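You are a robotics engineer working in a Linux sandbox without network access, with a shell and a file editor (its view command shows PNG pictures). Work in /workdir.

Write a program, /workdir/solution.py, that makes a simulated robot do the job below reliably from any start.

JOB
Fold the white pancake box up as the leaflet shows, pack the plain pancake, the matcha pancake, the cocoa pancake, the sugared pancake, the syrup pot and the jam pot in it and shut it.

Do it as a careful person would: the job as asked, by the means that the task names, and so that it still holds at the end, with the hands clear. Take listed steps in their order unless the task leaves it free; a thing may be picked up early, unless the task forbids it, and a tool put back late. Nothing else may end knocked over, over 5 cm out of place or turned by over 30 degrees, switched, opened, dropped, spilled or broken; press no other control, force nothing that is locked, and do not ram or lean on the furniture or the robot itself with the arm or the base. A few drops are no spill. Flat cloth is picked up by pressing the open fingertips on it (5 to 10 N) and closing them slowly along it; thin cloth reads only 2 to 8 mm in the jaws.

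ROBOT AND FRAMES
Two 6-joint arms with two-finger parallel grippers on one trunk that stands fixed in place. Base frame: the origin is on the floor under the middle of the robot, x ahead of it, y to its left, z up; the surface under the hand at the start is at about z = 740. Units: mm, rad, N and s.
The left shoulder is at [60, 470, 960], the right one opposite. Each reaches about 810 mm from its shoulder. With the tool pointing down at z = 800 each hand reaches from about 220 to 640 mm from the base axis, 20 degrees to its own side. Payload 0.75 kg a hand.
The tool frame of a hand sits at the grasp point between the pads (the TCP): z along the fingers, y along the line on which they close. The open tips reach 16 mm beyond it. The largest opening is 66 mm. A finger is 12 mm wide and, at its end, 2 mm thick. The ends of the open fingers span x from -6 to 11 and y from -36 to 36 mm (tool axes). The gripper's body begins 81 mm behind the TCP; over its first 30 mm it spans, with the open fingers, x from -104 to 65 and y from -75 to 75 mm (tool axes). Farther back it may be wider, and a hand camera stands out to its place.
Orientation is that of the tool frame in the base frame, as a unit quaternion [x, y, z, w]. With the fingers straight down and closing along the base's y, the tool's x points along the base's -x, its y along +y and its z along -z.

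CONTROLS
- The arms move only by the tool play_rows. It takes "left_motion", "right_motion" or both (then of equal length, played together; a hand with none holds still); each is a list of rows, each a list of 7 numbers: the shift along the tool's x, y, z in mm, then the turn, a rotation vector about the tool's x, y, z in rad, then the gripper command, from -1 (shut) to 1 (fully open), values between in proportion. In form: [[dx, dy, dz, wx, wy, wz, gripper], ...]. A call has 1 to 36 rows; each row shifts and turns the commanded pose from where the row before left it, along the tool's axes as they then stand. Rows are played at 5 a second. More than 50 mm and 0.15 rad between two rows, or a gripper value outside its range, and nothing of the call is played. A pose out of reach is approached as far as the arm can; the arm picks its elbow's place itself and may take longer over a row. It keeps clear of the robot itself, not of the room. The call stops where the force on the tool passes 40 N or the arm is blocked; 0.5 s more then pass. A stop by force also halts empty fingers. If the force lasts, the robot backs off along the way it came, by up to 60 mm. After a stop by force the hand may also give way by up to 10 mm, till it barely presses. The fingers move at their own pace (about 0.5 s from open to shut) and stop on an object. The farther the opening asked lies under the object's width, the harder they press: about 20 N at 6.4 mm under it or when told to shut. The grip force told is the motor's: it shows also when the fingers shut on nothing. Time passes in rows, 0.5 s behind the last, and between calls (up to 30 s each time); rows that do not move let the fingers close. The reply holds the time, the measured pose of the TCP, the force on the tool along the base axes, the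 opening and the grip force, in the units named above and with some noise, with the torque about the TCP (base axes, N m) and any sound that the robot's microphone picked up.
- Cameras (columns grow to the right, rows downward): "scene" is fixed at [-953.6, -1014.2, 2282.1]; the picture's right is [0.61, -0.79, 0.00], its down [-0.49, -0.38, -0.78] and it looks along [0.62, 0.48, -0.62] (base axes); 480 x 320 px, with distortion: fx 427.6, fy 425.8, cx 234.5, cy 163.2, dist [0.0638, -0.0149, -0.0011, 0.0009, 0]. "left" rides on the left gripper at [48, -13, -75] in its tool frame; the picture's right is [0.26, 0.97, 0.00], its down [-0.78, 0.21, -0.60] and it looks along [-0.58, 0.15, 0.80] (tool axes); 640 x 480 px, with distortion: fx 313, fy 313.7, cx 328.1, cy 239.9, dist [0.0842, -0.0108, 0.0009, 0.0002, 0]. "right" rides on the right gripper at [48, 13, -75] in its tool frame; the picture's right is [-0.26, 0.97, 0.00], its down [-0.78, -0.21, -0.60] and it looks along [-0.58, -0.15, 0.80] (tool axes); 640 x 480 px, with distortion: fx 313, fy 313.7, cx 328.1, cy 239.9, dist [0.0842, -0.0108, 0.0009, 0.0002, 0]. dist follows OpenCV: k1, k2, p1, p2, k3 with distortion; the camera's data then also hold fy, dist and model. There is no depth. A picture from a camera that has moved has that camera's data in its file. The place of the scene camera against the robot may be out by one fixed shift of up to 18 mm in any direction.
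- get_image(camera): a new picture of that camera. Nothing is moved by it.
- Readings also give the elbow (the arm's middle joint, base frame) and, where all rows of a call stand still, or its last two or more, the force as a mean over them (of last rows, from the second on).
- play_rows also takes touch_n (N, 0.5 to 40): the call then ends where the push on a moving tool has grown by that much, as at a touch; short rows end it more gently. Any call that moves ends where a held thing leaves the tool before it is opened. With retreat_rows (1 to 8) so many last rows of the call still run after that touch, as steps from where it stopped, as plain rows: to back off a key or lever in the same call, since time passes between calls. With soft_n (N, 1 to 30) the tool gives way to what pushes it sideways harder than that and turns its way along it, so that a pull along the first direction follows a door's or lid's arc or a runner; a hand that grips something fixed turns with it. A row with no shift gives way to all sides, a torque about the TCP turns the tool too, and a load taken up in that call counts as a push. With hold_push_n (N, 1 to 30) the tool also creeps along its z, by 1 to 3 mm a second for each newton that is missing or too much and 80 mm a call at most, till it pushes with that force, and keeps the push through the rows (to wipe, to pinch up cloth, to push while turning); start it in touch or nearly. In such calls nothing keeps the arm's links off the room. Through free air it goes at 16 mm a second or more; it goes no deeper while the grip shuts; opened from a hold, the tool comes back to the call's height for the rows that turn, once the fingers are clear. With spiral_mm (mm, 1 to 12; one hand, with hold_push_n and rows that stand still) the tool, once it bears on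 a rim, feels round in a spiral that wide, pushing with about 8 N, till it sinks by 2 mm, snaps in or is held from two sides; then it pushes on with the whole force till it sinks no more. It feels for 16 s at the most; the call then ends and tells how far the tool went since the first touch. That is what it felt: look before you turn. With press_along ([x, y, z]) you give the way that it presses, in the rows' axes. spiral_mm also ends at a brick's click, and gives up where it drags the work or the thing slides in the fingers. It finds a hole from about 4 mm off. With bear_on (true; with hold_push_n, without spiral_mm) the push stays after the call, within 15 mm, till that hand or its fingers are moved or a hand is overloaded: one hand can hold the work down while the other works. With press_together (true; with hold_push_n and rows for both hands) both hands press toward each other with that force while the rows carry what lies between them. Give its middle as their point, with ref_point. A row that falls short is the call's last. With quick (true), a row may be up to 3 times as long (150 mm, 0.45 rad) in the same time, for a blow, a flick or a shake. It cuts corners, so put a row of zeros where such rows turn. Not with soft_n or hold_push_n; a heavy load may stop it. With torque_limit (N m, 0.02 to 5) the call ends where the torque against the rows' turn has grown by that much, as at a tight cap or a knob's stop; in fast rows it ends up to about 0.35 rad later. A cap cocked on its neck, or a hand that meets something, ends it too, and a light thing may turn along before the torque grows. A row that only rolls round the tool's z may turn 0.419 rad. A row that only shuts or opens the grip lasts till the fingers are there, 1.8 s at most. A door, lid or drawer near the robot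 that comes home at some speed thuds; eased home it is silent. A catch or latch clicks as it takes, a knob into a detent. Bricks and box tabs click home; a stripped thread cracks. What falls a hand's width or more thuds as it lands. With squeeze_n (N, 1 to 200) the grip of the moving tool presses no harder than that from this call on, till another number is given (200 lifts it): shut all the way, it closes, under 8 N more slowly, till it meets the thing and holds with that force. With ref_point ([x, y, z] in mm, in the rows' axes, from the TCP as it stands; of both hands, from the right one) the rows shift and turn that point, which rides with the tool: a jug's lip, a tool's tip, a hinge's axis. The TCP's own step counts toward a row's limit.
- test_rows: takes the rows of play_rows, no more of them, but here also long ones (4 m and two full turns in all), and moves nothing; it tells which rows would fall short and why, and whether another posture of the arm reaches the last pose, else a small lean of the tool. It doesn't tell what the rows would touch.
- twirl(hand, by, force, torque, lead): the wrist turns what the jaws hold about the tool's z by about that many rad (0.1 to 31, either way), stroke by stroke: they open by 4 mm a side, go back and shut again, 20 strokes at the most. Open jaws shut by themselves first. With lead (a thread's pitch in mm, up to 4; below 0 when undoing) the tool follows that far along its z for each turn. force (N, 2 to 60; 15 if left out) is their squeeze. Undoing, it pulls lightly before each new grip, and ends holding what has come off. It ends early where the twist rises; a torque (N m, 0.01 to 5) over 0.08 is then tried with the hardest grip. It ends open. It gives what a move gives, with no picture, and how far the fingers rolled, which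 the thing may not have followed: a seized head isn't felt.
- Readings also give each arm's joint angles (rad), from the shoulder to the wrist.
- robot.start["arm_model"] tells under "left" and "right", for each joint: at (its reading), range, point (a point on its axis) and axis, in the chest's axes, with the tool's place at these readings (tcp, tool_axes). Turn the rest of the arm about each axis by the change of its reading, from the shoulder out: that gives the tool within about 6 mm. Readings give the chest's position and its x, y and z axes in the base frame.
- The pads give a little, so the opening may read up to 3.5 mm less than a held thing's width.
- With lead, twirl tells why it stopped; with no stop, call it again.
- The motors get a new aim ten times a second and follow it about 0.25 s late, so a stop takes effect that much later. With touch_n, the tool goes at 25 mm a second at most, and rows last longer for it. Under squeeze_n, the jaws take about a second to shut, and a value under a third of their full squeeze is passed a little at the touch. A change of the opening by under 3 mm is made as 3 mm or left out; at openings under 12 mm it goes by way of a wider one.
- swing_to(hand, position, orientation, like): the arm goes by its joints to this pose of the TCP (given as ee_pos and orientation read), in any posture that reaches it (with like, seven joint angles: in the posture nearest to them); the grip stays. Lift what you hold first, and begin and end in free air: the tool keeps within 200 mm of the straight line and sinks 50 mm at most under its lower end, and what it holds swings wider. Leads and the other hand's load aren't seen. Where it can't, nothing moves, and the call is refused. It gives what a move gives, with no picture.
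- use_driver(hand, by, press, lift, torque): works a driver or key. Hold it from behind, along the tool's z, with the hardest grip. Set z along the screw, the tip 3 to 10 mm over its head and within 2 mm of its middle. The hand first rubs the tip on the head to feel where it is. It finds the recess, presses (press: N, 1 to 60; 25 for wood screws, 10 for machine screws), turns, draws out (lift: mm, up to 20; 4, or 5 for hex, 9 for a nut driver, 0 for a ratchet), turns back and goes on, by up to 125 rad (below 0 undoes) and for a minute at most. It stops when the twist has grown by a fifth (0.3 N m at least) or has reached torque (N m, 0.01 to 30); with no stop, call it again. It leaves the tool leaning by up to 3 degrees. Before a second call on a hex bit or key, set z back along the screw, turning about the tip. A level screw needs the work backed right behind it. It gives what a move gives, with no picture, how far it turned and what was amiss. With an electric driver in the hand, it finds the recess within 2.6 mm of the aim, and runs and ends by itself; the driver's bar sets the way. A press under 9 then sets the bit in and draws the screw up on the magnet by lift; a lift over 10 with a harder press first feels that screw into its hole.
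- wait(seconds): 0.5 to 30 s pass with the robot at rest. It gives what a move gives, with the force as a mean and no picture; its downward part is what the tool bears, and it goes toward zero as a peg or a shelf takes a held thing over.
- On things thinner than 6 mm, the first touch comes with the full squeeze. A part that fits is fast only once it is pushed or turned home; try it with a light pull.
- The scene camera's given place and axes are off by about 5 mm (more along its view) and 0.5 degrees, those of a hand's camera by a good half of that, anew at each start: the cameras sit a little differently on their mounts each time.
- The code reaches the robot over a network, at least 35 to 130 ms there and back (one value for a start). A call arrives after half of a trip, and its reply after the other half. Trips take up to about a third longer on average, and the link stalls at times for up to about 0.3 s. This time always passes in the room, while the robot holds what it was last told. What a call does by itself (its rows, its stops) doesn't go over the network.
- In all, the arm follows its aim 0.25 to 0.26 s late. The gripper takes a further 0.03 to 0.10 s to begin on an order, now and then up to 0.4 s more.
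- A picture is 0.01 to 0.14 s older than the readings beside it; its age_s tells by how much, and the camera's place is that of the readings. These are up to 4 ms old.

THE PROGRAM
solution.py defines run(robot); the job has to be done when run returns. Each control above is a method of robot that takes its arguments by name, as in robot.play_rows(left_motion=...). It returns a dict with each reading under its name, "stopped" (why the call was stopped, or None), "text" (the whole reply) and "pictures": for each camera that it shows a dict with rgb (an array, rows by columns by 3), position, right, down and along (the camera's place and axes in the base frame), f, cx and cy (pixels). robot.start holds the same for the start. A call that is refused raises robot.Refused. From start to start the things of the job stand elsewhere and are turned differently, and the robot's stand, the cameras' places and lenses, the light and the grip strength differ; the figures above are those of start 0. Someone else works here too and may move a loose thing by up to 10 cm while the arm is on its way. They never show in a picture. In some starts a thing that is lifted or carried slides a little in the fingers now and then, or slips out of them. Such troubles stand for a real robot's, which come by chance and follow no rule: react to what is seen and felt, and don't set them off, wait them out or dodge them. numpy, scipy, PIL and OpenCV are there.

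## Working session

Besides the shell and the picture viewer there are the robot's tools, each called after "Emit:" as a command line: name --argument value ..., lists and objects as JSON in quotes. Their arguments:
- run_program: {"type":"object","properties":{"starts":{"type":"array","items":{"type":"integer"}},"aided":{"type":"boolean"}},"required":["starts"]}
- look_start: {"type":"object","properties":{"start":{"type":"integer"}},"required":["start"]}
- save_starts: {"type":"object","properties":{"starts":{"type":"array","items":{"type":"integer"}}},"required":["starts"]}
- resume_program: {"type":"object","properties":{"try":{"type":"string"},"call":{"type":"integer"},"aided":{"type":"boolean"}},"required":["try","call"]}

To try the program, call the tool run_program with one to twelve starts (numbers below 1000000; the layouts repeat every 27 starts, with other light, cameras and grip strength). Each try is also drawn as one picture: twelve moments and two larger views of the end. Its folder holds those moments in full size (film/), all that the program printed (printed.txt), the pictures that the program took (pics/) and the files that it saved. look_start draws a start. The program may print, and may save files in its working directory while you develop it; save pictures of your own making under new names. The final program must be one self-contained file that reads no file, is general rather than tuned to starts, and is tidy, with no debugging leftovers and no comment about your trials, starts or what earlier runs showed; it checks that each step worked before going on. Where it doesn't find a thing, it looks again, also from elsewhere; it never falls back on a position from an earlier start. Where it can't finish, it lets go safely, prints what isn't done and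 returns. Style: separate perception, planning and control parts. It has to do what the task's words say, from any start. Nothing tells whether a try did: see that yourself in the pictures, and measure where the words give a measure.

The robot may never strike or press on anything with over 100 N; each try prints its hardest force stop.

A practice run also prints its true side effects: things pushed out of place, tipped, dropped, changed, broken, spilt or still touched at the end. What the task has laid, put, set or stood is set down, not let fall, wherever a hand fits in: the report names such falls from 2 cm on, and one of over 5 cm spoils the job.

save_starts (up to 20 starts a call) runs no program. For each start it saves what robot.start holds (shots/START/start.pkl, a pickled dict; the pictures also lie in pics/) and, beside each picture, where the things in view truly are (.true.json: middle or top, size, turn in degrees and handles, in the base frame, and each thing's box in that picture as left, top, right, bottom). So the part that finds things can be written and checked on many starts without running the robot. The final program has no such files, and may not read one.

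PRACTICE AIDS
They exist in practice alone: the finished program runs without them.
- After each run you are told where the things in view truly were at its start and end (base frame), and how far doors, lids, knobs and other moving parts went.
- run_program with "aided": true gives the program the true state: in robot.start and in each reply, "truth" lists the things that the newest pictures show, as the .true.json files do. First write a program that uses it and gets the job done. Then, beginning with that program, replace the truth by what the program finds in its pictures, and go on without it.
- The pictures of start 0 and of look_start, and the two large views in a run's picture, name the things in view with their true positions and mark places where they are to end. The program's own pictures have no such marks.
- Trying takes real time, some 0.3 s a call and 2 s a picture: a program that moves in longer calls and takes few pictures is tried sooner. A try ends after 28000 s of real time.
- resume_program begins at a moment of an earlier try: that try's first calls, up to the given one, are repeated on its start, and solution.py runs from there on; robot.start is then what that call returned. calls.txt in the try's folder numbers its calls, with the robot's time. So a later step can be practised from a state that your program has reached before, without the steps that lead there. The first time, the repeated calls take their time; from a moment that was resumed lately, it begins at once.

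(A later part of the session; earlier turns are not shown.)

```bash
cd /workdir; cat src/30_control.py
```

```text
# ======================================================================================
# Control
# ======================================================================================

# A way point: fingertip frame, opening, and the force that the fingertips are to exert.
Way = namedtuple("Way", "pose grip force", defaults=(None, np.zeros(3)))

JOINT_STIFFNESS = vec(90, 260, 250, 60, 160, 30)  # N m / rad
OPEN = 66.0
KNUCKLES = [(0, 75, -81), (0, -75, -81), (65, 0, -81), (-104, 0, -95)]  # the gripper's widest points
TRUNK_FRONT, TRUNK_TOP = 182.0, TABLE + 95


class Arm:
    """One soft arm: what it was told, where it is, and how far its command has to lead."""

    def __init__(self, hand, reply):
        self.hand = hand
        self.error = np.zeros(18)
        self.read(reply)
        self.command = self.reading
        self.heading = np.zeros(6)
        self.trim = np.zeros(3)
        self.goal = Way(self.tip, min(self.width, OPEN))

    def read(self, reply):
        turn = Rotation.from_quat(reply[self.hand + "_orientation"]).as_matrix()
        self.reading = frame(turn, reply[self.hand + "_ee_pos"])
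        self.joints = backward(self.hand, self.reading)
        self.width = reply[self.hand + "_gripper_width"]
        self.force = vec(*reply[self.hand + "_contact_force"])

    @property
    def tip(self):
        return true_tool(self.hand, self.joints, self.error) @ TIP

    def joints_for(self, tip):
        return backward(self.hand, inverse(mount(self.hand, self.error)) @ tip @ inverse(TIP)) - self.error[:6]

    def lead(self, q, force):
        """The command that gets the joints to q against sag and friction, exerting `force`."""
        lever = 306 * np.sin(q[1]) + 200 * np.sin(q[1] + q[2])
        T, jacobian = forward(self.hand, q)
        friction = vec(3, 8 + 0.035 * lever, 8, 3.5, 3.5, 0)
        sag = vec(0, -3 - 0.054 * lever, -5, 0.048 * jacobian[2, 3], 0.027 * jacobian[2, 4] - 1, 0)
        push = jacobian[:3].T @ force / JOINT_STIFFNESS
        twist = jacobian @ (self.heading * friction + sag + push) / 1000
        return frame(rot(twist[3:]) @ T[:3, :3], T[:3, 3] + twist[:3] + self.trim)

    def ease(self, way):
        """What the arm has to spare there: degrees to its stops and to a straight wrist, mm to the trunk."""
        command = self.lead(self.joints_for(way.pose), way.force)
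        q = np.degrees(backward(self.hand, command))
        x, _, z = np.maximum(carry(command, KNUCKLES) - (0, 0, TRUNK_TOP), 0).T
        return min(3 * (82 - q[1]), q[2] - 10, 170 - abs(q[3]), 2 * (q[4] - 7), 2 * (126 - q[4]), 173 - abs(q[5]),
                   *(x - TRUNK_FRONT + z / 2 + z**2 / 60))

    def commands(self, path):
        """(command, opening) for each point of a dense path, and two more to come to rest."""
        out, before = [], self.joints_for(self.goal.pose)
        for way in path:
            q = self.joints_for(way.pose)
            self.heading = np.clip(self.heading + (q - before) / 0.001, -1, 1)
            out.append((self.lead(q, way.force), way.grip))
            before = q
        self.goal, self.heading = path[-1], np.zeros(6)
        return out + [out[-1], (self.lead(before, self.goal.force), self.goal.grip)]

    def densify(self, ways, step):
        path, last = [], self.goal
        for way in ways:
            way = way._replace(grip=last.grip) if way.grip is None else way
            shift, turn = apart(last.pose, way.pose)
            rolls = [self.joints_for(end.pose)[5] for end in (last, way)]
            if turn > 0.5:
                turn = max(turn, abs(rolls[1] - rolls[0]))
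            count = int(max(shift / step, turn / min(0.13, step / 110), np.linalg.norm(way.force - last.force) / 7)) + 1
            for t in np.arange(1, count + 1) / count:
                pose = blend(last.pose, way.pose, t)
                if turn > 0.5:  # the wrist has to roll the way round that its stops allow
                    fingers = unit(last.pose[:3, 2] + t * (way.pose[:3, 2] - last.pose[:3, 2]))
                    pose[:3, :3] = Rotation.align_vectors([fingers], [pose[:3, 2]])[0].as_matrix() @ pose[:3, :3]
                    pose = pose @ frame(rot([0, 0, rolls[0] + t * (rolls[1] - rolls[0]) - self.joints_for(pose)[5]]))
                path.append(Way(pose, way.grip, last.force + t * (way.force - last.force)))
            last = way
        return path

    def row_to(self, command, grip):
        step = inverse(self.command) @ command
        self.command = command
        return [*map(float, step[:3, 3]), *map(float, rotvec_of(step[:3, :3])),
                float(np.clip(2 * grip / OPEN - 1, -1, 1))]


class Rig:
    """Both arms and the link to the robot."""

    def __init__(self, robot):
        self.robot = robot
        self.reply = robot.start
        self.arms = {hand: Arm(hand, robot.start) for hand in HANDS}
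        self.eyes = {hand: inverse(arm.reading) @ camera_frame(robot.start["pictures"][hand])
                     for hand, arm in self.arms.items()}
        self.clicks = 0

    def view(self, hand):
        picture = self.robot.get_image(camera=hand)["pictures"][hand]
        return View(hand, picture, self.eyes[hand], self.arms[hand].width)

    def correct(self, errors):
        for hand, arm in self.arms.items():
            arm.error = errors[hand]
            arm.goal = arm.goal._replace(pose=arm.tip)

    def dwell(self, seconds):
        self.take(self.robot.wait(seconds=seconds))

    def take(self, reply):
        self.reply = reply
        self.clicks += reply["text"].count("click")
        for arm in self.arms.values():
            arm.read(reply)

    def move(self, step=20, squeeze=None, carrying=False, **ways):
        """Take the named hands through their way points, `step` mm a row."""
        paths = {hand: self.arms[hand].densify(points, step) for hand, points in ways.items()}
        plans = {hand: self.arms[hand].commands(path) for hand, path in paths.items()}
        ticks, last = [], {hand: self.arms[hand].command for hand in plans}
        for i in range(max(map(len, plans.values()))):
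            aims = {hand: plan[min(i, len(plan) - 1)] for hand, plan in plans.items()}
            parts = 1 + max(int(max(np.divide(apart(last[hand], aims[hand][0]), (48, 0.145)))) for hand in aims)
            ticks += [{hand: (blend(last[hand], aim, (k + 1) / parts), grip) for hand, (aim, grip) in aims.items()}
                      for k in range(parts)]
            last = {hand: aim for hand, (aim, _) in aims.items()}
        self.play(ticks, {} if squeeze is None else {"squeeze_n": squeeze}, carrying)
        for arm in map(self.arms.get, plans):
            if arm.goal.pose[2, 3] > TABLE + 90 and not arm.goal.force.any():
                arm.trim += 0.2 * np.clip((arm.goal.pose - arm.tip)[:3, 3], -3, 3)

    def play(self, ticks, options, carrying):
        """Play commands, 36 a call. Card that gives way between the jaws ends a call, but not the move."""
        while ticks:
            hands = list(ticks[0])
            motions = {hand + "_motion": [self.arms[hand].row_to(*tick[hand]) for tick in ticks[:36]] for hand in hands}
            self.take(self.robot.play_rows(**motions, **options))
            stop, short = self.reply["stopped"], "out of reach" in self.reply["text"]
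            if not stop and not short:
                ticks = ticks[36:]
                continue
            harmless = not short and not carrying and "left the tool" in stop
            row = re.search(r"row (\d+)", stop or "")
            done = min(len(ticks), int(row.group(1)) if row else 36)
            for hand in hands:
                if harmless:
                    self.swing(hand, ticks[done - 1][hand][0])
                else:
                    self.anchor(hand)
            for hand in set(HANDS) - set(hands) if stop else ():  # a stop resets both arms' commands
                self.swing(hand, self.arms[hand].command)
            if not harmless:
                raise Stopped(stop or "a pose is out of reach")
            ticks = ticks[done:]

    def swing(self, hand, command):
        for _ in range(3):
            self.take(self.robot.swing_to(hand=hand, position=command[:3, 3].tolist(),
                                          orientation=Rotation.from_matrix(command[:3, :3]).as_quat().tolist(),
                                          like=self.reply[hand + "_joint angles"]))
            if not self.reply["stopped"]:
                self.arms[hand].command = command
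                return
        raise GiveUp(f"the {hand} arm is held up")

    def anchor(self, hand):
        """Give the arm an absolute command where it is, so that the rows start from a known one."""
        arm = self.arms[hand]
        self.swing(hand, arm.lead(arm.joints, np.zeros(3)))
        arm.goal = Way(arm.tip, arm.goal.grip)

    def settle(self, hand, within=1.2, tries=2):
        """Work off what is left between a free hand and its goal."""
        arm = self.arms[hand]
        for _ in range(tries):
            if apart(arm.tip, arm.goal.pose)[0] < within:
                break
            missing = arm.joints_for(arm.goal.pose) - arm.joints
            arm.heading = np.clip(missing / 0.0015, -1, 1)
            self.move(**{hand: [arm.goal]})
```

```bash
cd /workdir; cat src/40_plan.py
```

```text
# ======================================================================================
# Planning: way points in the box's frame
# ======================================================================================

UP = vec(0, 0, 1)
CLEAR = 95.0  # fingertip height that clears the standing walls
ROLL_AT = -30.0  # where along the front wall the left hand works
SQUARE = pointing(0, 22, 180)  # the jaws close across the front wall
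HOLDING = {"left": pointing(-85, 35, 95), "right": pointing(90, 35, -90)}

# Where the cameras look from: fingertips (x, y, height), heading, tilt and the camera's side.
PARK = {"left": (330, 370, 260, -30, 10, 150), "right": (330, -400, 260, 30, 10, -150)}
SURVEY = {
    "right": [(300, -40, 180, -15, 30, -180), (330, -100, 220, 75, 30, 90), (390, -410, 200, 105, 30, -135),
              (430, -380, 200, -90, 40, -30)],
    "left": [(420, 190, 260, -90, 30, 30), (310, 70, 190, 45, 40, 15), (310, -60, 180, -45, 30, 45),
             (360, -10, 210, -135, 30, 165)],
}
CLOSE_UPS = {
    "right": [(440, -50, 200, -30, 40, 15), (400, -100, 150, 120, 40, -75), (320, -160, 170, 30, 40, -135),
              (400, -220, 130, 90, 40, 75), (310, -280, 110, -105, 40, -180), (280, -420, 130, 75, 40, -180)],
    "left": [(460, -40, 120, -90, 30, -15), (360, 80, 120, 105, 20, -30), (340, 120, 130, -30, 40, 0),
             (290, 40, 120, 45, 40, 105), (290, -90, 130, -90, 40, -150), (370, 200, 170, -135, 40, 90)],
}
TRAY_VIEWS = [(300, 390, 320, 135, 10, 105), (390, 280, 300, -165, 20, 150), (340, 270, 320, -135, 10, 195),
              (470, 200, 300, -60, 30, 255)]
FROM_BEHIND = (0, -135, 205, 90, 15, -90)  # these go with the box
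FROM_THE_FRONT = (0, 145, 205, -90, 15, 90)
DOWN_THE_LID = (0, -263, 335, 90, 24, -90)
ORIGIN = Box((0, 0, 0))


def way(box, point, axes, grip=None, force=(0, 0, 0)):
    return Way(box.pose @ frame(axes, point), grip, box.pose[:3, :3] @ np.asarray(force, float))


def raised(point, height):
    return vec(point[0], point[1], height)


def lifted(pose, height):
    return frame(pose[:3, :3], raised(pose[:3, 3], max(pose[2, 3], TABLE + height)))


def reaching(hand, point, swerve, tilt):
    """Fingertips at a point, tilted toward a heading `swerve` off the line from the shoulder, the camera behind."""
    dx, dy, _ = point - SHOULDER[hand]
    heading = np.degrees(np.arctan2(dy, dx)) + swerve
    return frame(pointing(heading, tilt, heading + 180), point)


def moved(ways, shift):
    return [w._replace(pose=frame(origin=shift) @ w.pose) for w in ways]


def tip_reach(axes, normal):
    """How far the shut fingertips stand out from their middle toward a face."""
    return 4.9 * abs(axes[:, 0] @ normal) + 2.0 * abs(axes[:, 1] @ normal)


def outer_pad(axes, inward, grip):
    """From the end of the pad that faces `inward` to midway between the fingertips."""
    across = axes[:, 1] * np.sign(axes[:, 1] @ inward)
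    return across * grip / 2 + UP * tip_reach(axes, UP)


def sweep(box, count, folds):
    """The box in `count` even stages while the named creases go through the given angles."""
    return [box.folded({name: np.interp(t, np.linspace(0, 1, len(angles)), angles) for name, angles in folds.items()})
            for t in np.linspace(0, 1, count)]


def plan_drag(arm, box, there):
    """Where a fingertip presses the blank, before and after a drag; far from the other one, to turn it."""
    def ends(u, v, tilt):
        return [reaching(arm.hand, carry(b.pose, (u, v, CARD + 4.9 * sind(tilt))), swerve, tilt) for b in (box, there)]

    def merit(poses):
        return min(20, *(arm.ease(Way(lifted(T, height))) for T in poses for height in (0, CLEAR)),
                   *(145 - abs(T[0, 3] - b.place[0]) for T, b in zip(poses, (box, there))))

    swerve, rows = (-20, (170, 115)) if arm.hand == "left" else (20, (-308, -265, -200))
    return max((ends(u, v, tilt) for v in rows for u in (0, -60, 60) for tilt in (15, 25, 0, 35)), key=merit)


def plan_hold(box, spot, axes, load=25, height=CARD):
    return way(box, (*spot, height + tip_reach(axes, UP)), axes, 0, -load * UP)


def plan_pry(stages, panel, edge, axes, push, lift, grip=OPEN):
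    """Set a pad on the table against a flat panel's cut edge and swing the edge up by friction."""
    box, inward = stages[0], -vec(*PANELS[panel].outward, 0)
    offset = outer_pad(axes, inward, grip)
    start = vec(*edge, 0) + offset
    reach = [way(box, start - 8 * inward + UP * z, axes, grip) for z in (CLEAR, 10)]
    land = way(box, start - 8 * inward - 2.5 * UP, axes, grip, -4 * UP)
    touch = [way(box, start - 8 * inward, axes, grip, -1 * UP),
             way(box, start, axes, grip, 4 * inward - 2.5 * UP),
             way(box, start, axes, grip, push * inward - 3 * UP)]
    swing = []
    for i, stage in enumerate(stages):
        T = stage.panel(panel)
        force = T[:3, :3] @ (push * inward + lift * min(1, i / 3) * UP)
        swing.append(way(box, carry(T, (*edge, 0)) + offset, axes, grip, force))
    return reach, land, touch, swing


def plan_push(stages, panel, spot, axes, grips, load):
    """Swing a panel through its stages with one pad's end on its outer face."""
    inward = -vec(*PANELS[panel].outward, 0)
    ways = []
    for stage, grip in zip(stages, np.broadcast_to(grips, len(stages))):
        T = stage.panel(panel)
        point = carry(T, (*spot, 0))
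        point[2] = max(point[2], 2.5)
        ways.append(way(stage, point + outer_pad(axes, inward, grip), axes, grip, load * T[:3, 2] * bool(ways)))
    return ways


def plan_side(box, side, angle):
    s = PANELS[side].outward[0]
    axes = rot([np.radians(10), 0, 0]) @ pointing(90 + 90 * s, 8, 90 - 6 * s)
    grips = np.interp(range(10), (3, 6), (OPEN, 28))
    return (plan_pry(sweep(box, 9, {side: (0, 45)}), side, (s * 154.6, -20), axes, 11, 3.5),
            plan_push(sweep(box, 10, {side: (5, angle)}), side, (s * 145, -20), axes, grips, 4))


def plan_righting(box, side):
    """Push a side that leans out back up."""
    s = PANELS[side].outward[0]
    axes = pointing(-95, 35, 90) if s < 0 else pointing(-72, 45, 108)
    return plan_push(sweep(box, 4, {side: (46, 86)}), side, (s * 146, 70), axes, 0, 1)


def plan_roll(box):
    """One fingertip leads the inner wall over and down; the other comes to hold the front wall.

    The front wall is kept short of upright: past that it swings the ears in under the inner wall.
    """
    heel = vec(ROLL_AT, 87, 14)
    share = 0.7 if box.folds["top"] > box.folds["inner"] else 0.3
    ways = []
    for front, curl in zip(np.interp(range(16), (0, 5, 11, 15), (25, 80, 83, 88)),
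                           np.interp(range(16), (0, 5, 10, 15), (24, 50, 95, 142))):
        T = box.folded({"front": front, "top": share * curl, "inner": (1 - share) * curl}).panel("inner")
        lead = carry(T, (ROLL_AT, 180, 0))
        other = heel if curl > 100 else lead + 64 * vec(0, cosd(35), -sind(35))
        _, dv, dz = other - lead
        tilt = np.degrees(np.arctan2(-dz, dv))
        axes = pointing(-90, tilt, 180) @ rot([0, -np.radians(np.interp(tilt, (0, 35), (22, 0))), 0])
        push = 3 * T[:3, 2] * ((0, 0, 1) if curl > 60 else bool(ways))
        ways.append(way(box, (lead + other) / 2, axes, np.hypot(dv, dz), push))
    return ways


def plan_ear(box, ear, angle):
    """The outer pad pushes the ear round low down, so that the side does not lean in and jam it."""
    s, t = np.sign(PANELS[ear].hinge)
    ways = []
    for a in np.linspace(-15, angle, 12):
        heading = -90 * t - s * t * np.interp(a, (40, 120), (8, -15 * (s > 0)))
        axes = pointing(heading, 35 + 5 * t, 90 * t)
        T = box.folded({ear: a, PANELS[ear].parent: 88}).panel(ear)
        gap = tip_reach(axes, T[:3, 2]) + np.interp(a, (0, 90), (6, 0))
        ways.append(way(box, carry(T, (s * 113, t * 124, -gap)) + outer_pad(axes, vec(-s, 0, 0), 60), axes, 60))
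    return ways


def plan_turn(stages, panel, tip, fingers, camera):
    """Take a panel by its faces and lead it through its stages: the frames short of it, and on it."""
    z = vec(cosd(fingers), sind(fingers), 0)
    x = camera * np.cross(UP, z)
    grasp = frame(np.c_[x, np.cross(z, x), z], (*tip, CARD / 2))
    poses = [stage.pose @ stage.panel(panel) @ grasp for stage in stages]
    return [pose @ frame(origin=(0, 0, -60)) for pose in poses], poses


def plan_wing(box, wing, angle):
    s = PANELS[wing].outward[0]
    return plan_turn(sweep(box, 11, {wing: (box.folds[wing], angle)}), wing, (s * 119, -244), 90 + s * 25, s)


def plan_flap(box, flap, angle):
    back = box.folds["back"]
    return plan_turn(sweep(box, 11, {flap: (box.folds[flap], angle), "back": (back, back - 5)}), flap, (0, -303), 60, 1)


def straddle(box, rear, front, lean=0):
    """The ends of the two pads at two points, one behind the other."""
    _, dv, dz = front - rear
    axes = pointing(90, np.degrees(np.arctan2(dz, dv)), 180) @ rot([0, -np.radians(lean), 0])
    return way(box, (rear + front) / 2 - axes[:, 2] * 4.9 * sind(lean), axes, np.hypot(dv, dz))


def outside(box, panel, v, u=0):
    return carry(box.panel(panel), (u, v, 0))


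def plan_lid_over(box):
    """The upper finger swings back wall and lid up, sliding down the lid till the lower one backs the wall."""
    ways = []
    stages = sweep(box, 13, {"back": (15, 60, 90, 90), "lid": (15, 22, 28, 55)})
    for i, stage in enumerate(stages):
        front = outside(stage, "lid", np.interp(i, (2, 8), (-265, -188)))
        tilt = np.interp(i, (8, 12), (62, 46))
        ways.append(straddle(box, front - 64 * vec(0, cosd(tilt), sind(tilt)), front))
    return ways


def plan_tuck(box):
    """One finger bends the flap in behind the front wall, the other one pushes the lid down."""
    bend, lower, press = [], [], []
    for stage in sweep(box, 7, {"back": (90, 90), "lid": (52, 53, 60), "flap": (15, 65, 115)}):
        front = outside(stage, "flap", -318)
        bend.append(straddle(box, front - vec(0, 60, min(0, -(stage.folds["flap"] - 65) / 4)), front, 10))
    for stage in sweep(box, 5, {"back": (90, 90), "lid": (63, 76), "flap": (115, 115)}):
        lower.append(straddle(box, outside(stage, "lid", -230) + 4 * UP, outside(stage, "flap", -318), 10))
    for stage, v in zip(sweep(box, 4, {"back": (90, 90), "lid": (79, 91)}), (72, 78, 80, 80)):
        press.append(straddle(box, outside(stage, "lid", -235), vec(0, v, 61), 10))
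    return bend, lower, press


# A stage of the work: the hardest way points of each hand, and the rectangles (half width, front) it takes up.
Work = namedtuple("Work", "left right space")


def side_work(box):
    right = [w for ear in ("near back ear", "far back ear") for w in plan_ear(box, ear, 155)[::11]]
    for side in ("near side", "far side"):
        (reach, land, _, _), _ = plan_side(box, side, 155)
        right += moved([reach[0], land], vec(6, 4, 0) * (side == "far side"))  # the first side shoves the box a little
    return Work([plan_hold(box, (0, 35), HOLDING["left"])], right, [(160, 140), (100, 190)])


def front_work(box):
    left = [w for ear in ("near front ear", "far front ear") for w in plan_ear(box, ear, 155)[1::5]]
    left += [plan_righting(box, side)[0] for side in ("near side", "far side")]
    left += [plan_roll(box)[-1], way(box, (ROLL_AT, 66, 70), SQUARE), way(box, (ROLL_AT, 66, 3), SQUARE)]
    return Work(left, [], [(150, 130), (100, 186), (45, 212)])


def lid_work(box):
    _, lower, press = plan_tuck(box)
    wings = [plan_wing(box.folded({"back": 40, "lid": 18}), wing, 155) for wing in ("near wing", "far wing")]
    right = [Way(T) for out, poses in wings for T in (lifted(out[0], 270), out[0], poses[0], poses[-1])]
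    return Work([lower[0], press[0]], right, [(190, -50), (105, 92)])


def spare(arms, room, work, place):
    """The least margin that a stage has at a place: to the arms' limits, other things and the table's edge."""
    shift = on_table(*place) @ inverse(ORIGIN.pose)
    u, v, _ = carry(inverse(shift), np.pad(room.obstacles, ((0, 0), (0, 1)))).T
    gaps = [np.max([abs(u) - half, v - front, -340 - v], 0).min(initial=99) for half, front in work.space]
    eases = [arms[hand].ease(w._replace(pose=shift @ w.pose)) for hand in HANDS for w in getattr(work, hand)]
    return min(*gaps, *eases, place[0] - room.edge - 60)


def choose_place(arms, room, work, usual):
    places = [vec(usual[0] + dx, usual[1] + dy, 0) for dx in range(-32, 33, 8) for dy in range(-32, 33, 8)]
    places.sort(key=lambda place: np.linalg.norm(place[:2] - usual))
    return max(places, key=lambda place: min(14, spare(arms, room, work, place)))


SPOTS = [("pot", 0, -30), ("pot", 0, 26),
         ("pancake", 54, -32), ("pancake", -54, -32), ("pancake", 54, 28), ("pancake", -54, 28)]
WIDTHS = {"pot": 42.0, "pancake": 54.0}
GRASP = 11.0  # height of the fingertips over the foot of what they carry
GRASP_LEVEL = TABLE + CARD + GRASP


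def hand_points(opening):
    """Points along the fingers' edges and round the gripper's body, in the fingertip frame."""
    back = np.arange(0.0, 80, 3)
    fingers = [np.c_[x, s * (opening / 2 + y), -back]
               for s in (-1, 1) for x in (-5 - 0.21 * back, 5 + 0.31 * back) for y in (0 * back, 2 + 0.515 * back)]
    body = sides_of([(62, 75, -97), (62, -75, -97), (-107, -75, -97), (-107, 75, -97)])
    return np.vstack(fingers + [np.linspace(a, b, 50) for a, b in body])


def crowding(box, others, points):
    """How badly points of the hand come near the box and the other things."""
    gaps = [(carry(inverse(box.pose @ box.panel(slab.panel)), points) @ slab.normals.T - slab.offsets).max(-1)
            for slab in SLABS]
    gaps += [np.maximum(np.linalg.norm(points[..., :2] - other.place, axis=-1) - WIDTHS[other.kind] / 2,
                        points[..., 2] - TOP_LEVEL) for other in others]
    return (np.maximum(7 - np.min(gaps, 0), 0) ** 2).sum(-1)


def plan_carry(box, start, end, grasp):
    """Fingertip frames from one place to the other: low, over the wall, and turning about the vertical only."""
    tilt, first, last = grasp
    poses = []
    for t in np.linspace(0, 1, 25):
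        point = start + t * (end - start)
        u, v, _ = abs(carry(inverse(box.pose), (*point, 0)))
        lift = np.interp(max(u - 104, v - 84), (45, 80), (66, 40))
        poses.append(reaching("left", vec(*point, GRASP_LEVEL + lift), first + t * (last - first), tilt))
    down = [frame(T[:3, :3], raised(T[:3, 3], GRASP_LEVEL)) for T in (poses[0], poses[-1])]
    return [frame(origin=raised(5 * T[:3, 2], 0)) @ T for T in (down[0], *poses, down[1])]


def choose_grasp(arm, box, item, end, others):
    """The tilt, and the swerves at both ends, that leave the arm and the fingers most room."""
    def strain(pose):
        return max(15 - arm.ease(Way(pose)), 0) ** 3

    def best(place, tilt):
        swerves = np.arange(-150, 151, 10)
        poses = [reaching("left", vec(*place, GRASP_LEVEL), swerve, tilt) for swerve in swerves]
        costs = crowding(box, others, np.array([carry(T, hand) + raised(5 * T[:3, 2], 0) for T in poses]))
        costs += [strain(T) + strain(lifted(T, 80)) for T in poses] + abs(swerves) / 30
        return costs.min(), swerves[costs.argmin()]

    hand, options = hand_points(WIDTHS[item.kind] + 10), []
    for tilt in (-12, -6, 0, 6, 12, 18, 24):
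        (cost0, first), (cost1, last) = best(item.place, tilt), best(end, tilt)
        way_cost = max(map(strain, plan_carry(box, item.place, end, (tilt, first, last))))
        options.append((cost0 + cost1 + way_cost + abs(tilt - 6) / 6, (tilt, first, last)))
    return min(options)
```

```bash
cd /workdir; cat src/50_job.py
```

```text
# ======================================================================================
# The job
# ======================================================================================

SIDES = ("near side", "far side")
WINGS = ("far wing", "near wing")
UPRIGHT = dict.fromkeys(SIDES, (50, 115))


class Job:
    def __init__(self, robot):
        self.rig = Rig(robot)
        self.calibration = Calibration()
        self.box = self.room = None
        self.loose, self.packed = [], {}

    # ---- Moves and looks that all steps use ----

    def go(self, hand, ways, step=25, **options):
        self.rig.move(step=step, **{hand: ways}, **options)

    def rise(self, hand, height=CLEAR):
        """Take the load off and go straight up."""
        pose = self.rig.arms[hand].goal.pose
        return [Way(pose), Way(lifted(pose, height))]

    def reach(self, hand, ways, height=CLEAR):
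        """Go up, over and down through the way points."""
        self.go(hand, self.rise(hand, height) + [Way(lifted(ways[0].pose, height), ways[0].grip)] + ways)

    def stand(self, hand, station, box=ORIGIN, height=CLEAR):
        self.go(hand, self.rise(hand, height) + [way(box, station[:3], pointing(*station[3:]), OPEN)], 40)

    def tour(self, hand, stations):
        views = []
        for station in stations:
            self.stand(hand, station)
            views.append(self.rig.view(hand))
        return views

    def look(self, hand, loose, station=None, height=CLEAR):
        if station:
            self.stand(hand, station, self.box, height)
        view, error = self.rig.view(hand), self.rig.arms[hand].error
        for method in (read_box, seek_box):
            box, share = method(view, error, self.box, loose)
            if share > 0.45:
                self.box = box
                return
        raise GiveUp("the box is not to be made out")

    def hold(self, hand, press):
        """Set the shut fingertips down and bear on what they meet."""
        self.reach(hand, moved([Way(press.pose, 0)], 12 * UP))
        self.go(hand, [Way(press.pose), press], 4)

    def brace(self, hand, force):
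        """The holding hand's goal, pushing sideways with `force`."""
        goal = self.rig.arms[hand].goal
        return goal._replace(force=raised(force, goal.force[2]))

    def pry(self, hand, holder, plan):
        reach, land, touch, swing = plan
        self.reach(hand, reach)
        self.go(hand, [land], 3)
        felt = UP * np.clip((self.rig.arms[hand].tip - touch[0].pose)[2, 3], -3, 2)
        touch, swing = moved(touch, felt), moved(swing, felt)
        self.go(hand, touch, 3)
        self.rig.move(step=12, **{hand: swing, holder: [self.brace(holder, -0.7 * swing[0].force)]})
        off = lifted(reach[-1].pose, swing[-1].pose[2, 3] - TABLE)
        self.rig.move(**{hand: [Way(swing[-1].pose), Way(off)], holder: [self.brace(holder, np.zeros(3))]})

    def crease(self, name, bend, angle, least):
        """Bend a panel past its aim, farther each time, till it is seen to rest at `least` or more."""
        for _ in range(4):
            bend(name, angle)
            short = least - self.box.folds[name]
            if short <= 0:
                return
            if short < 25:
                angle = min(angle + (short + 3) / 0.65, 168)
        raise GiveUp(f"the {name} does not stay folded")

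    # ---- The blank ----

    def survey(self, stations):
        """Find the flat blank and learn the arms' errors from it."""
        for _ in range(3):
            views = []
            for hand in stations:
                views += self.tour(hand, stations[hand])
                self.stand(hand, PARK[hand])
            rough = find_blank(map_table(views, self.calibration.errors))
            self.box = self.calibration.learn(views, rough, (60, 45, 30, 20, 12, 8, 5, 3, 3))
            if self.box:
                self.rig.correct(self.calibration.errors)
                return views
            stations = {hand: SURVEY[hand] + CLOSE_UPS[hand] for hand in SURVEY}
        raise GiveUp("the flat box is not to be found")

    def drag(self, place):
        there, paths = Box(place, self.box.folds), {}
        for hand, arm in self.rig.arms.items():
            start, end = plan_drag(arm, self.box, there)
            self.hold(hand, Way(start, 0, -12 * UP))
            felt = UP * np.clip((arm.tip - start)[2, 3], -6, 6)
            force = 5 * unit(end[:3, 3] - start[:3, 3] + 1e-6) - 12 * UP
            paths[hand] = moved([Way(blend(start, end, t), 0, force) for t in np.linspace(0, 1, 20)], felt)
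        self.rig.move(**paths)
        for _ in range(2):
            self.rig.move(**{hand: moved([arm.goal], raised((paths[hand][-1].pose - arm.tip)[:3, 3], 0))
                             for hand, arm in self.rig.arms.items()})
        self.rig.move(**{hand: [Way(path[-1].pose), Way(lifted(path[-1].pose, CLEAR))] for hand, path in paths.items()})
        self.box = there
        self.look("right", {}, FROM_BEHIND)

    def bring(self, work, usual):
        """Drag the box to where the hands can do a stage of the work."""
        place = choose_place(self.rig.arms, self.room, work, usual)
        best = spare(self.rig.arms, self.room, work, place)
        for attempt in range(5):
            enough = min(best / 2, best - 4) - 1.5 * attempt
            if abs(self.box.place[2]) < 8 and spare(self.rig.arms, self.room, work, self.box.place) > enough:
                return
            self.drag(place)
        raise GiveUp("the box does not come within reach")

    def lay_out(self):
        for hand in HANDS:
            self.rig.anchor(hand)
        self.stand("left", PARK["left"])
        views = self.survey({**SURVEY, "left": SURVEY["left"] + TRAY_VIEWS[1:3]})
        self.room = find_room(map_table(views, self.calibration.errors), self.box)
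        self.bring(side_work(ORIGIN), (410, -135))
        self.stand("left", PARK["left"])
        self.survey(CLOSE_UPS)

    # ---- Sides and ears ----

    def bend_side(self, name, angle):
        plan, ways = plan_side(self.box, name, angle)
        if self.box.folds[name] < 10:
            self.pry("right", "left", plan)
        else:
            self.reach("right", plan[0])
        self.go("right", plan[0][-1:] + ways, 10)
        self.rig.dwell(20)
        self.go("right", [Way(w.pose) for w in ways[:2:-1]], 15)
        self.look("right", dict.fromkeys(SIDES, (-4, 115)), FROM_BEHIND)

    def fold_sides(self):
        self.bring(side_work(ORIGIN), (410, -135))
        self.hold("left", plan_hold(self.box, (0, 35), HOLDING["left"]))
        for name in SIDES:
            self.crease(name, self.bend_side, 155, 85)

    def bend_ear(self, name, angle):
        hand, station = ("left", FROM_THE_FRONT) if "front" in name else ("right", FROM_BEHIND)
        ways = plan_ear(self.box, name, angle)
        self.reach(hand, ways[:1])
        self.go(hand, ways, 12)
        self.rig.dwell(12)
        self.go(hand, ways[:3:-1], 15)
        self.look(hand, {**UPRIGHT, name: (-10, 125)}, station)

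    def right_sides(self):
        """Folding the ears tips the sides outward; the front wall needs them upright."""
        for seconds in (3, 15, 30):
            leaning = [name for name in SIDES if self.box.folds[name] < 85]
            for name in leaning:
                ways = plan_righting(self.box, name)
                self.reach("left", ways[:1])
                self.go("left", ways, 8)
                self.rig.dwell(seconds)
                self.go("left", ways[:1], 8)
            if leaning:
                self.look("left", UPRIGHT, FROM_THE_FRONT)

    def fold_back_ears(self):
        self.hold("left", plan_hold(self.box, (0, 55), HOLDING["left"]))
        for name in ("far back ear", "near back ear"):
            self.crease(name, self.bend_ear, 152, 80)

    def fold_front_ears(self):
        self.bring(front_work(ORIGIN), (390, -120))
        self.stand("left", FROM_THE_FRONT, self.box)
        self.hold("right", plan_hold(self.box, (15, -45), HOLDING["right"]))
        for name in ("far front ear", "near front ear"):
            self.crease(name, self.bend_ear, 152, 80)
        self.right_sides()

    # ---- The front wall ----

    def raise_front(self):
        axes = pointing(-90, 35, 180)
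        for _ in range(3):
            stages = sweep(self.box, 9, {"top": (0, 20, 40, 60), "inner": (0, 14, 14, 14)})
            plan = plan_pry(stages, "inner", (20, 192.6), pointing(-90, 25, 180), 8, 3, 28)
            self.pry("left", "right", plan)
            stages = sweep(self.box, 10, {"front": (0, 92), "top": [5] + 9 * [40], "inner": [0] + 9 * [7]})
            ways = plan_push(stages, "inner", (20, 178), axes, 40, 2)
            self.go("left", plan[0][-1:] + ways, 10)
            self.go("left", [Way(w.pose) for w in ways[:2:-1]] + [way(self.box, (20, 215, 60), axes)], 15)
            self.look("left", {"front": (-4, 80), "top": (-4, 60), "inner": (-10, 40)}, (0, 220, 230, -90, 15, 90), 130)
            if self.box.folds["front"] > 25:
                return
        raise GiveUp("the front wall does not come up")

    def roll_front(self):
        ways = plan_roll(self.box)
        low, pinch = way(self.box, (ROLL_AT, 66, 8), SQUARE, 36), way(self.box, (ROLL_AT, 77, 8), SQUARE, 0)
        self.reach("left", [way(self.box, (ROLL_AT, 215, 60), pointing(-90, 35, 180), 40)], 130)
        self.go("left", ways[:6], 15)
        self.go("left", ways[6:11], 10)
        self.go("left", ways[11:], 10)
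        for _ in range(3):
            self.go("left", 2 * [low._replace(force=-5 * UP)] + [low], 6)
            self.go("left", 3 * [pinch], 6)
            self.rig.dwell(5)
            self.go("left", [pinch._replace(force=12 * UP)])
            self.go("left", [pinch._replace(force=-20 * UP)])
            if self.rig.arms["left"].width < 12:
                break
        else:
            raise GiveUp("the inner wall does not go down")
        self.go("left", [pinch] + 3 * [low._replace(grip=OPEN)])
        self.box = self.box.folded({"front": 90, "top": 90, "inner": 90})

    def seat_tabs(self):
        self.go("left", self.rise("left"))
        self.go("right", self.rise("right") + [way(self.box, (0, -150, CLEAR), pointing(90, 25, -90))])
        for u in (-30, 30, -55, 55):
            self.hold("left", plan_hold(self.box, (u, 76), pointing(-90, 40, 180), 27, 56))
            if self.rig.clicks >= 2:
                break
        self.look("left", {"front": (40, 100)}, FROM_THE_FRONT)
        if self.box.folds["front"] < 84:
            raise GiveUp("the tabs do not hold")

    # ---- Back wall and lid ----

    def raise_back(self):
        """Tip the box over its front edge, get a finger under the flap and lift."""
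        self.reach("left", [way(self.box, (-15, 78, 26), SQUARE, 40)])
        self.go("left", [way(self.box, (-15, 78, 26), SQUARE, 0)])
        box = self.box = Box(choose_place(self.rig.arms, self.room, lid_work(ORIGIN), (360, -20)), self.box.folds)
        level = way(box, (-15, 78, 26), SQUARE).pose
        edge = box.pose @ frame(origin=(0, 83, 0))
        axes = pointing(90, 45, 180)
        self.go("left", [Way(level)], 15)
        self.reach("right", [way(box, (0, -350, 15), axes, 0)])
        self.go("left", [Way(edge @ frame(rot([np.radians(-13), 0, 0])) @ inverse(edge) @ level)], 4)
        self.go("right", [way(box, (0, -310, 15), axes)])
        self.go("left", [Way(level), Way(level, force=-8 * UP)], 4)
        stages = sweep(box, 13, {"back": (5, 45, 88, 88), "lid": (0, 10, 12, 40), "flap": (0, 3, 3, 3)})
        ways = plan_push(stages, "flap", (0, -312), axes, 0, 0)
        self.go("right", ways, 20)
        self.rig.dwell(20)
        self.go("right", ways[:2:-1])
        self.look("right", {"back": (-4, 70), "lid": (-10, 50), "flap": (-20, 30)}, DOWN_THE_LID, 270)
        if self.box.folds["back"] < 25:
            raise GiveUp("the back wall does not come up")

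    def turn(self, name, angle):
        plan, seconds = (plan_flap, 0.5) if name == "flap" else (plan_wing, 15)
        out, poses = plan(self.box, name, angle)
        self.reach("right", [Way(out[0], 64), Way(poses[0])], 270)
        self.go("right", 2 * [Way(poses[0], 0)])
        self.go("right", [Way(pose) for pose in poses], 14)
        self.rig.dwell(seconds)
        self.go("right", [Way(pose) for pose in poses[:5:-1]] + 2 * [Way(poses[6], 40)] + [Way(out[6])], 14)
        loose = {"back": (15, 70), "lid": (-10, 50), "flap": (-50, 90), name: (-30, 115)}
        self.look("right", loose, DOWN_THE_LID, 270)

    def fold_wings(self):
        for name in WINGS:
            self.crease(name, self.turn, 155, 80)

    def fold_flap(self):
        self.crease("flap", self.turn, 108, 45)
        self.stand("right", PARK["right"], height=270)
        self.go("left", 2 * [Way(self.rig.arms["left"].goal.pose, 40)])

    # ---- Packing ----

    def items_in_view(self):
        return find_items(self.rig.view("left"), self.rig.arms["left"].error)

    def search(self):
        """Find what is still to be packed."""
        found = []
        for station in TRAY_VIEWS:
            self.stand("left", station)
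            found += self.items_in_view()
        self.loose = [item for item in distinct(found)
                      if all(np.linalg.norm(item.place - other.place) > 20 for other in self.packed.values())]

    def put(self, kind, u, v):
        """Take a thing of that kind to its place in the box. The thing, if it is then seen there."""
        def end():
            return carry(self.box.pose, (u, v, 0))[:2]

        def nearest(place, within):
            return next((item for item in self.items_in_view()
                         if item.kind == kind and np.linalg.norm(item.place - place) < within), None)

        def option(item):
            others = [other for other in (*self.loose, *self.packed.values()) if other is not item]
            return *choose_grasp(self.rig.arms["left"], self.box, item, end(), others), item

        options = [option(item) for item in self.loose if item.kind == kind]
        if not options:
            return None
        _, grasp, item = min(options, key=lambda option: option[0])
        self.loose = [other for other in self.loose if other is not item]
        self.reach("left", [Way(lifted(plan_carry(self.box, item.place, end(), grasp)[0], 70), OPEN)])
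        self.rig.settle("left")
        item = nearest(item.place, 20)
        if not item:
            return None
        poses = plan_carry(self.box, item.place, end(), grasp)
        self.go("left", [Way(poses[1], min(OPEN, WIDTHS[kind] + 16)), Way(poses[0])], 8)
        self.rig.settle("left", 2)
        self.go("left", 4 * [Way(poses[0], 0)], squeeze=3)
        self.go("left", [Way(T) for T in poses[1:-1]], 15, carrying=True)
        self.look("left", {})
        poses = plan_carry(self.box, item.place, end(), grasp)
        self.go("left", [Way(T) for T in poses[-2:]], 6)
        self.go("left", 2 * [Way(poses[-1], WIDTHS[kind] + 8)] + [Way(poses[-2])], 10)
        return nearest(end(), 15)

    def pack(self):
        self.look("left", {}, FROM_THE_FRONT)
        self.search()
        for spot in SPOTS:
            for _ in range(3):
                item = self.put(*spot)
                if item:
                    self.packed[spot] = item
                    break
                self.search()
            else:
                raise GiveUp(f"a {spot[0]} could not be packed")
        self.go("left", self.rise("left"), squeeze=200)

    # ---- Shutting ----

    def shut(self):
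        self.look("left", {}, FROM_THE_FRONT)
        box = self.box
        over, (bend, lower, press) = plan_lid_over(box), plan_tuck(box)
        push = box.pose[:3, :3] @ (0, -5, 0)
        self.hold("left", plan_hold(box, (-30, 78), pointing(-90, 50, 180), 15, 56))
        self.reach("right", moved(over[:1], 12 * push) + over[:9], 270)
        self.go("right", over[9:], 8)
        self.go("left", [way(box, (0, 110, 80), pointing(-90, 40, 180)), way(box, (0, 110, 180), pointing(-90, 20, 180)),
                         moved(bend, 25 * UP)[0], bend[0]])
        self.go("left", bend[:5], 6)
        self.rig.move(step=6, left=[w._replace(force=push) for w in bend[5:]],
                      right=[over[-1]._replace(force=-push * k) for k in (0.3, 0.6, 1)])
        self.go("left", [w._replace(force=push) for w in lower], 6)
        self.rig.move(step=6, left=press + [press[-1]._replace(force=-12 * UP)], right=over[-1:])
        self.rig.dwell(20)
        self.go("left", self.rise("left", 120), 10)
        self.go("right", moved(over[-1:], 12 * push + 20 * UP), 10)
        self.stand("right", PARK["right"])
        self.box = box.folded({"back": 90, "lid": 90, "flap": 90})
        self.look("left", {"lid": (40, 100)}, FROM_THE_FRONT)
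        if self.box.folds["lid"] < 85:
            raise GiveUp("the lid does not stay shut")


STEPS = [("laying the flat box ready", Job.lay_out), ("the sides", Job.fold_sides),
         ("the back ears", Job.fold_back_ears), ("the front ears", Job.fold_front_ears),
         ("the front wall", Job.raise_front), ("the inner wall", Job.roll_front), ("the tabs", Job.seat_tabs),
         ("the back wall", Job.raise_back), ("the wings", Job.fold_wings), ("the flap", Job.fold_flap),
         ("packing", Job.pack), ("shutting the lid", Job.shut)]
```

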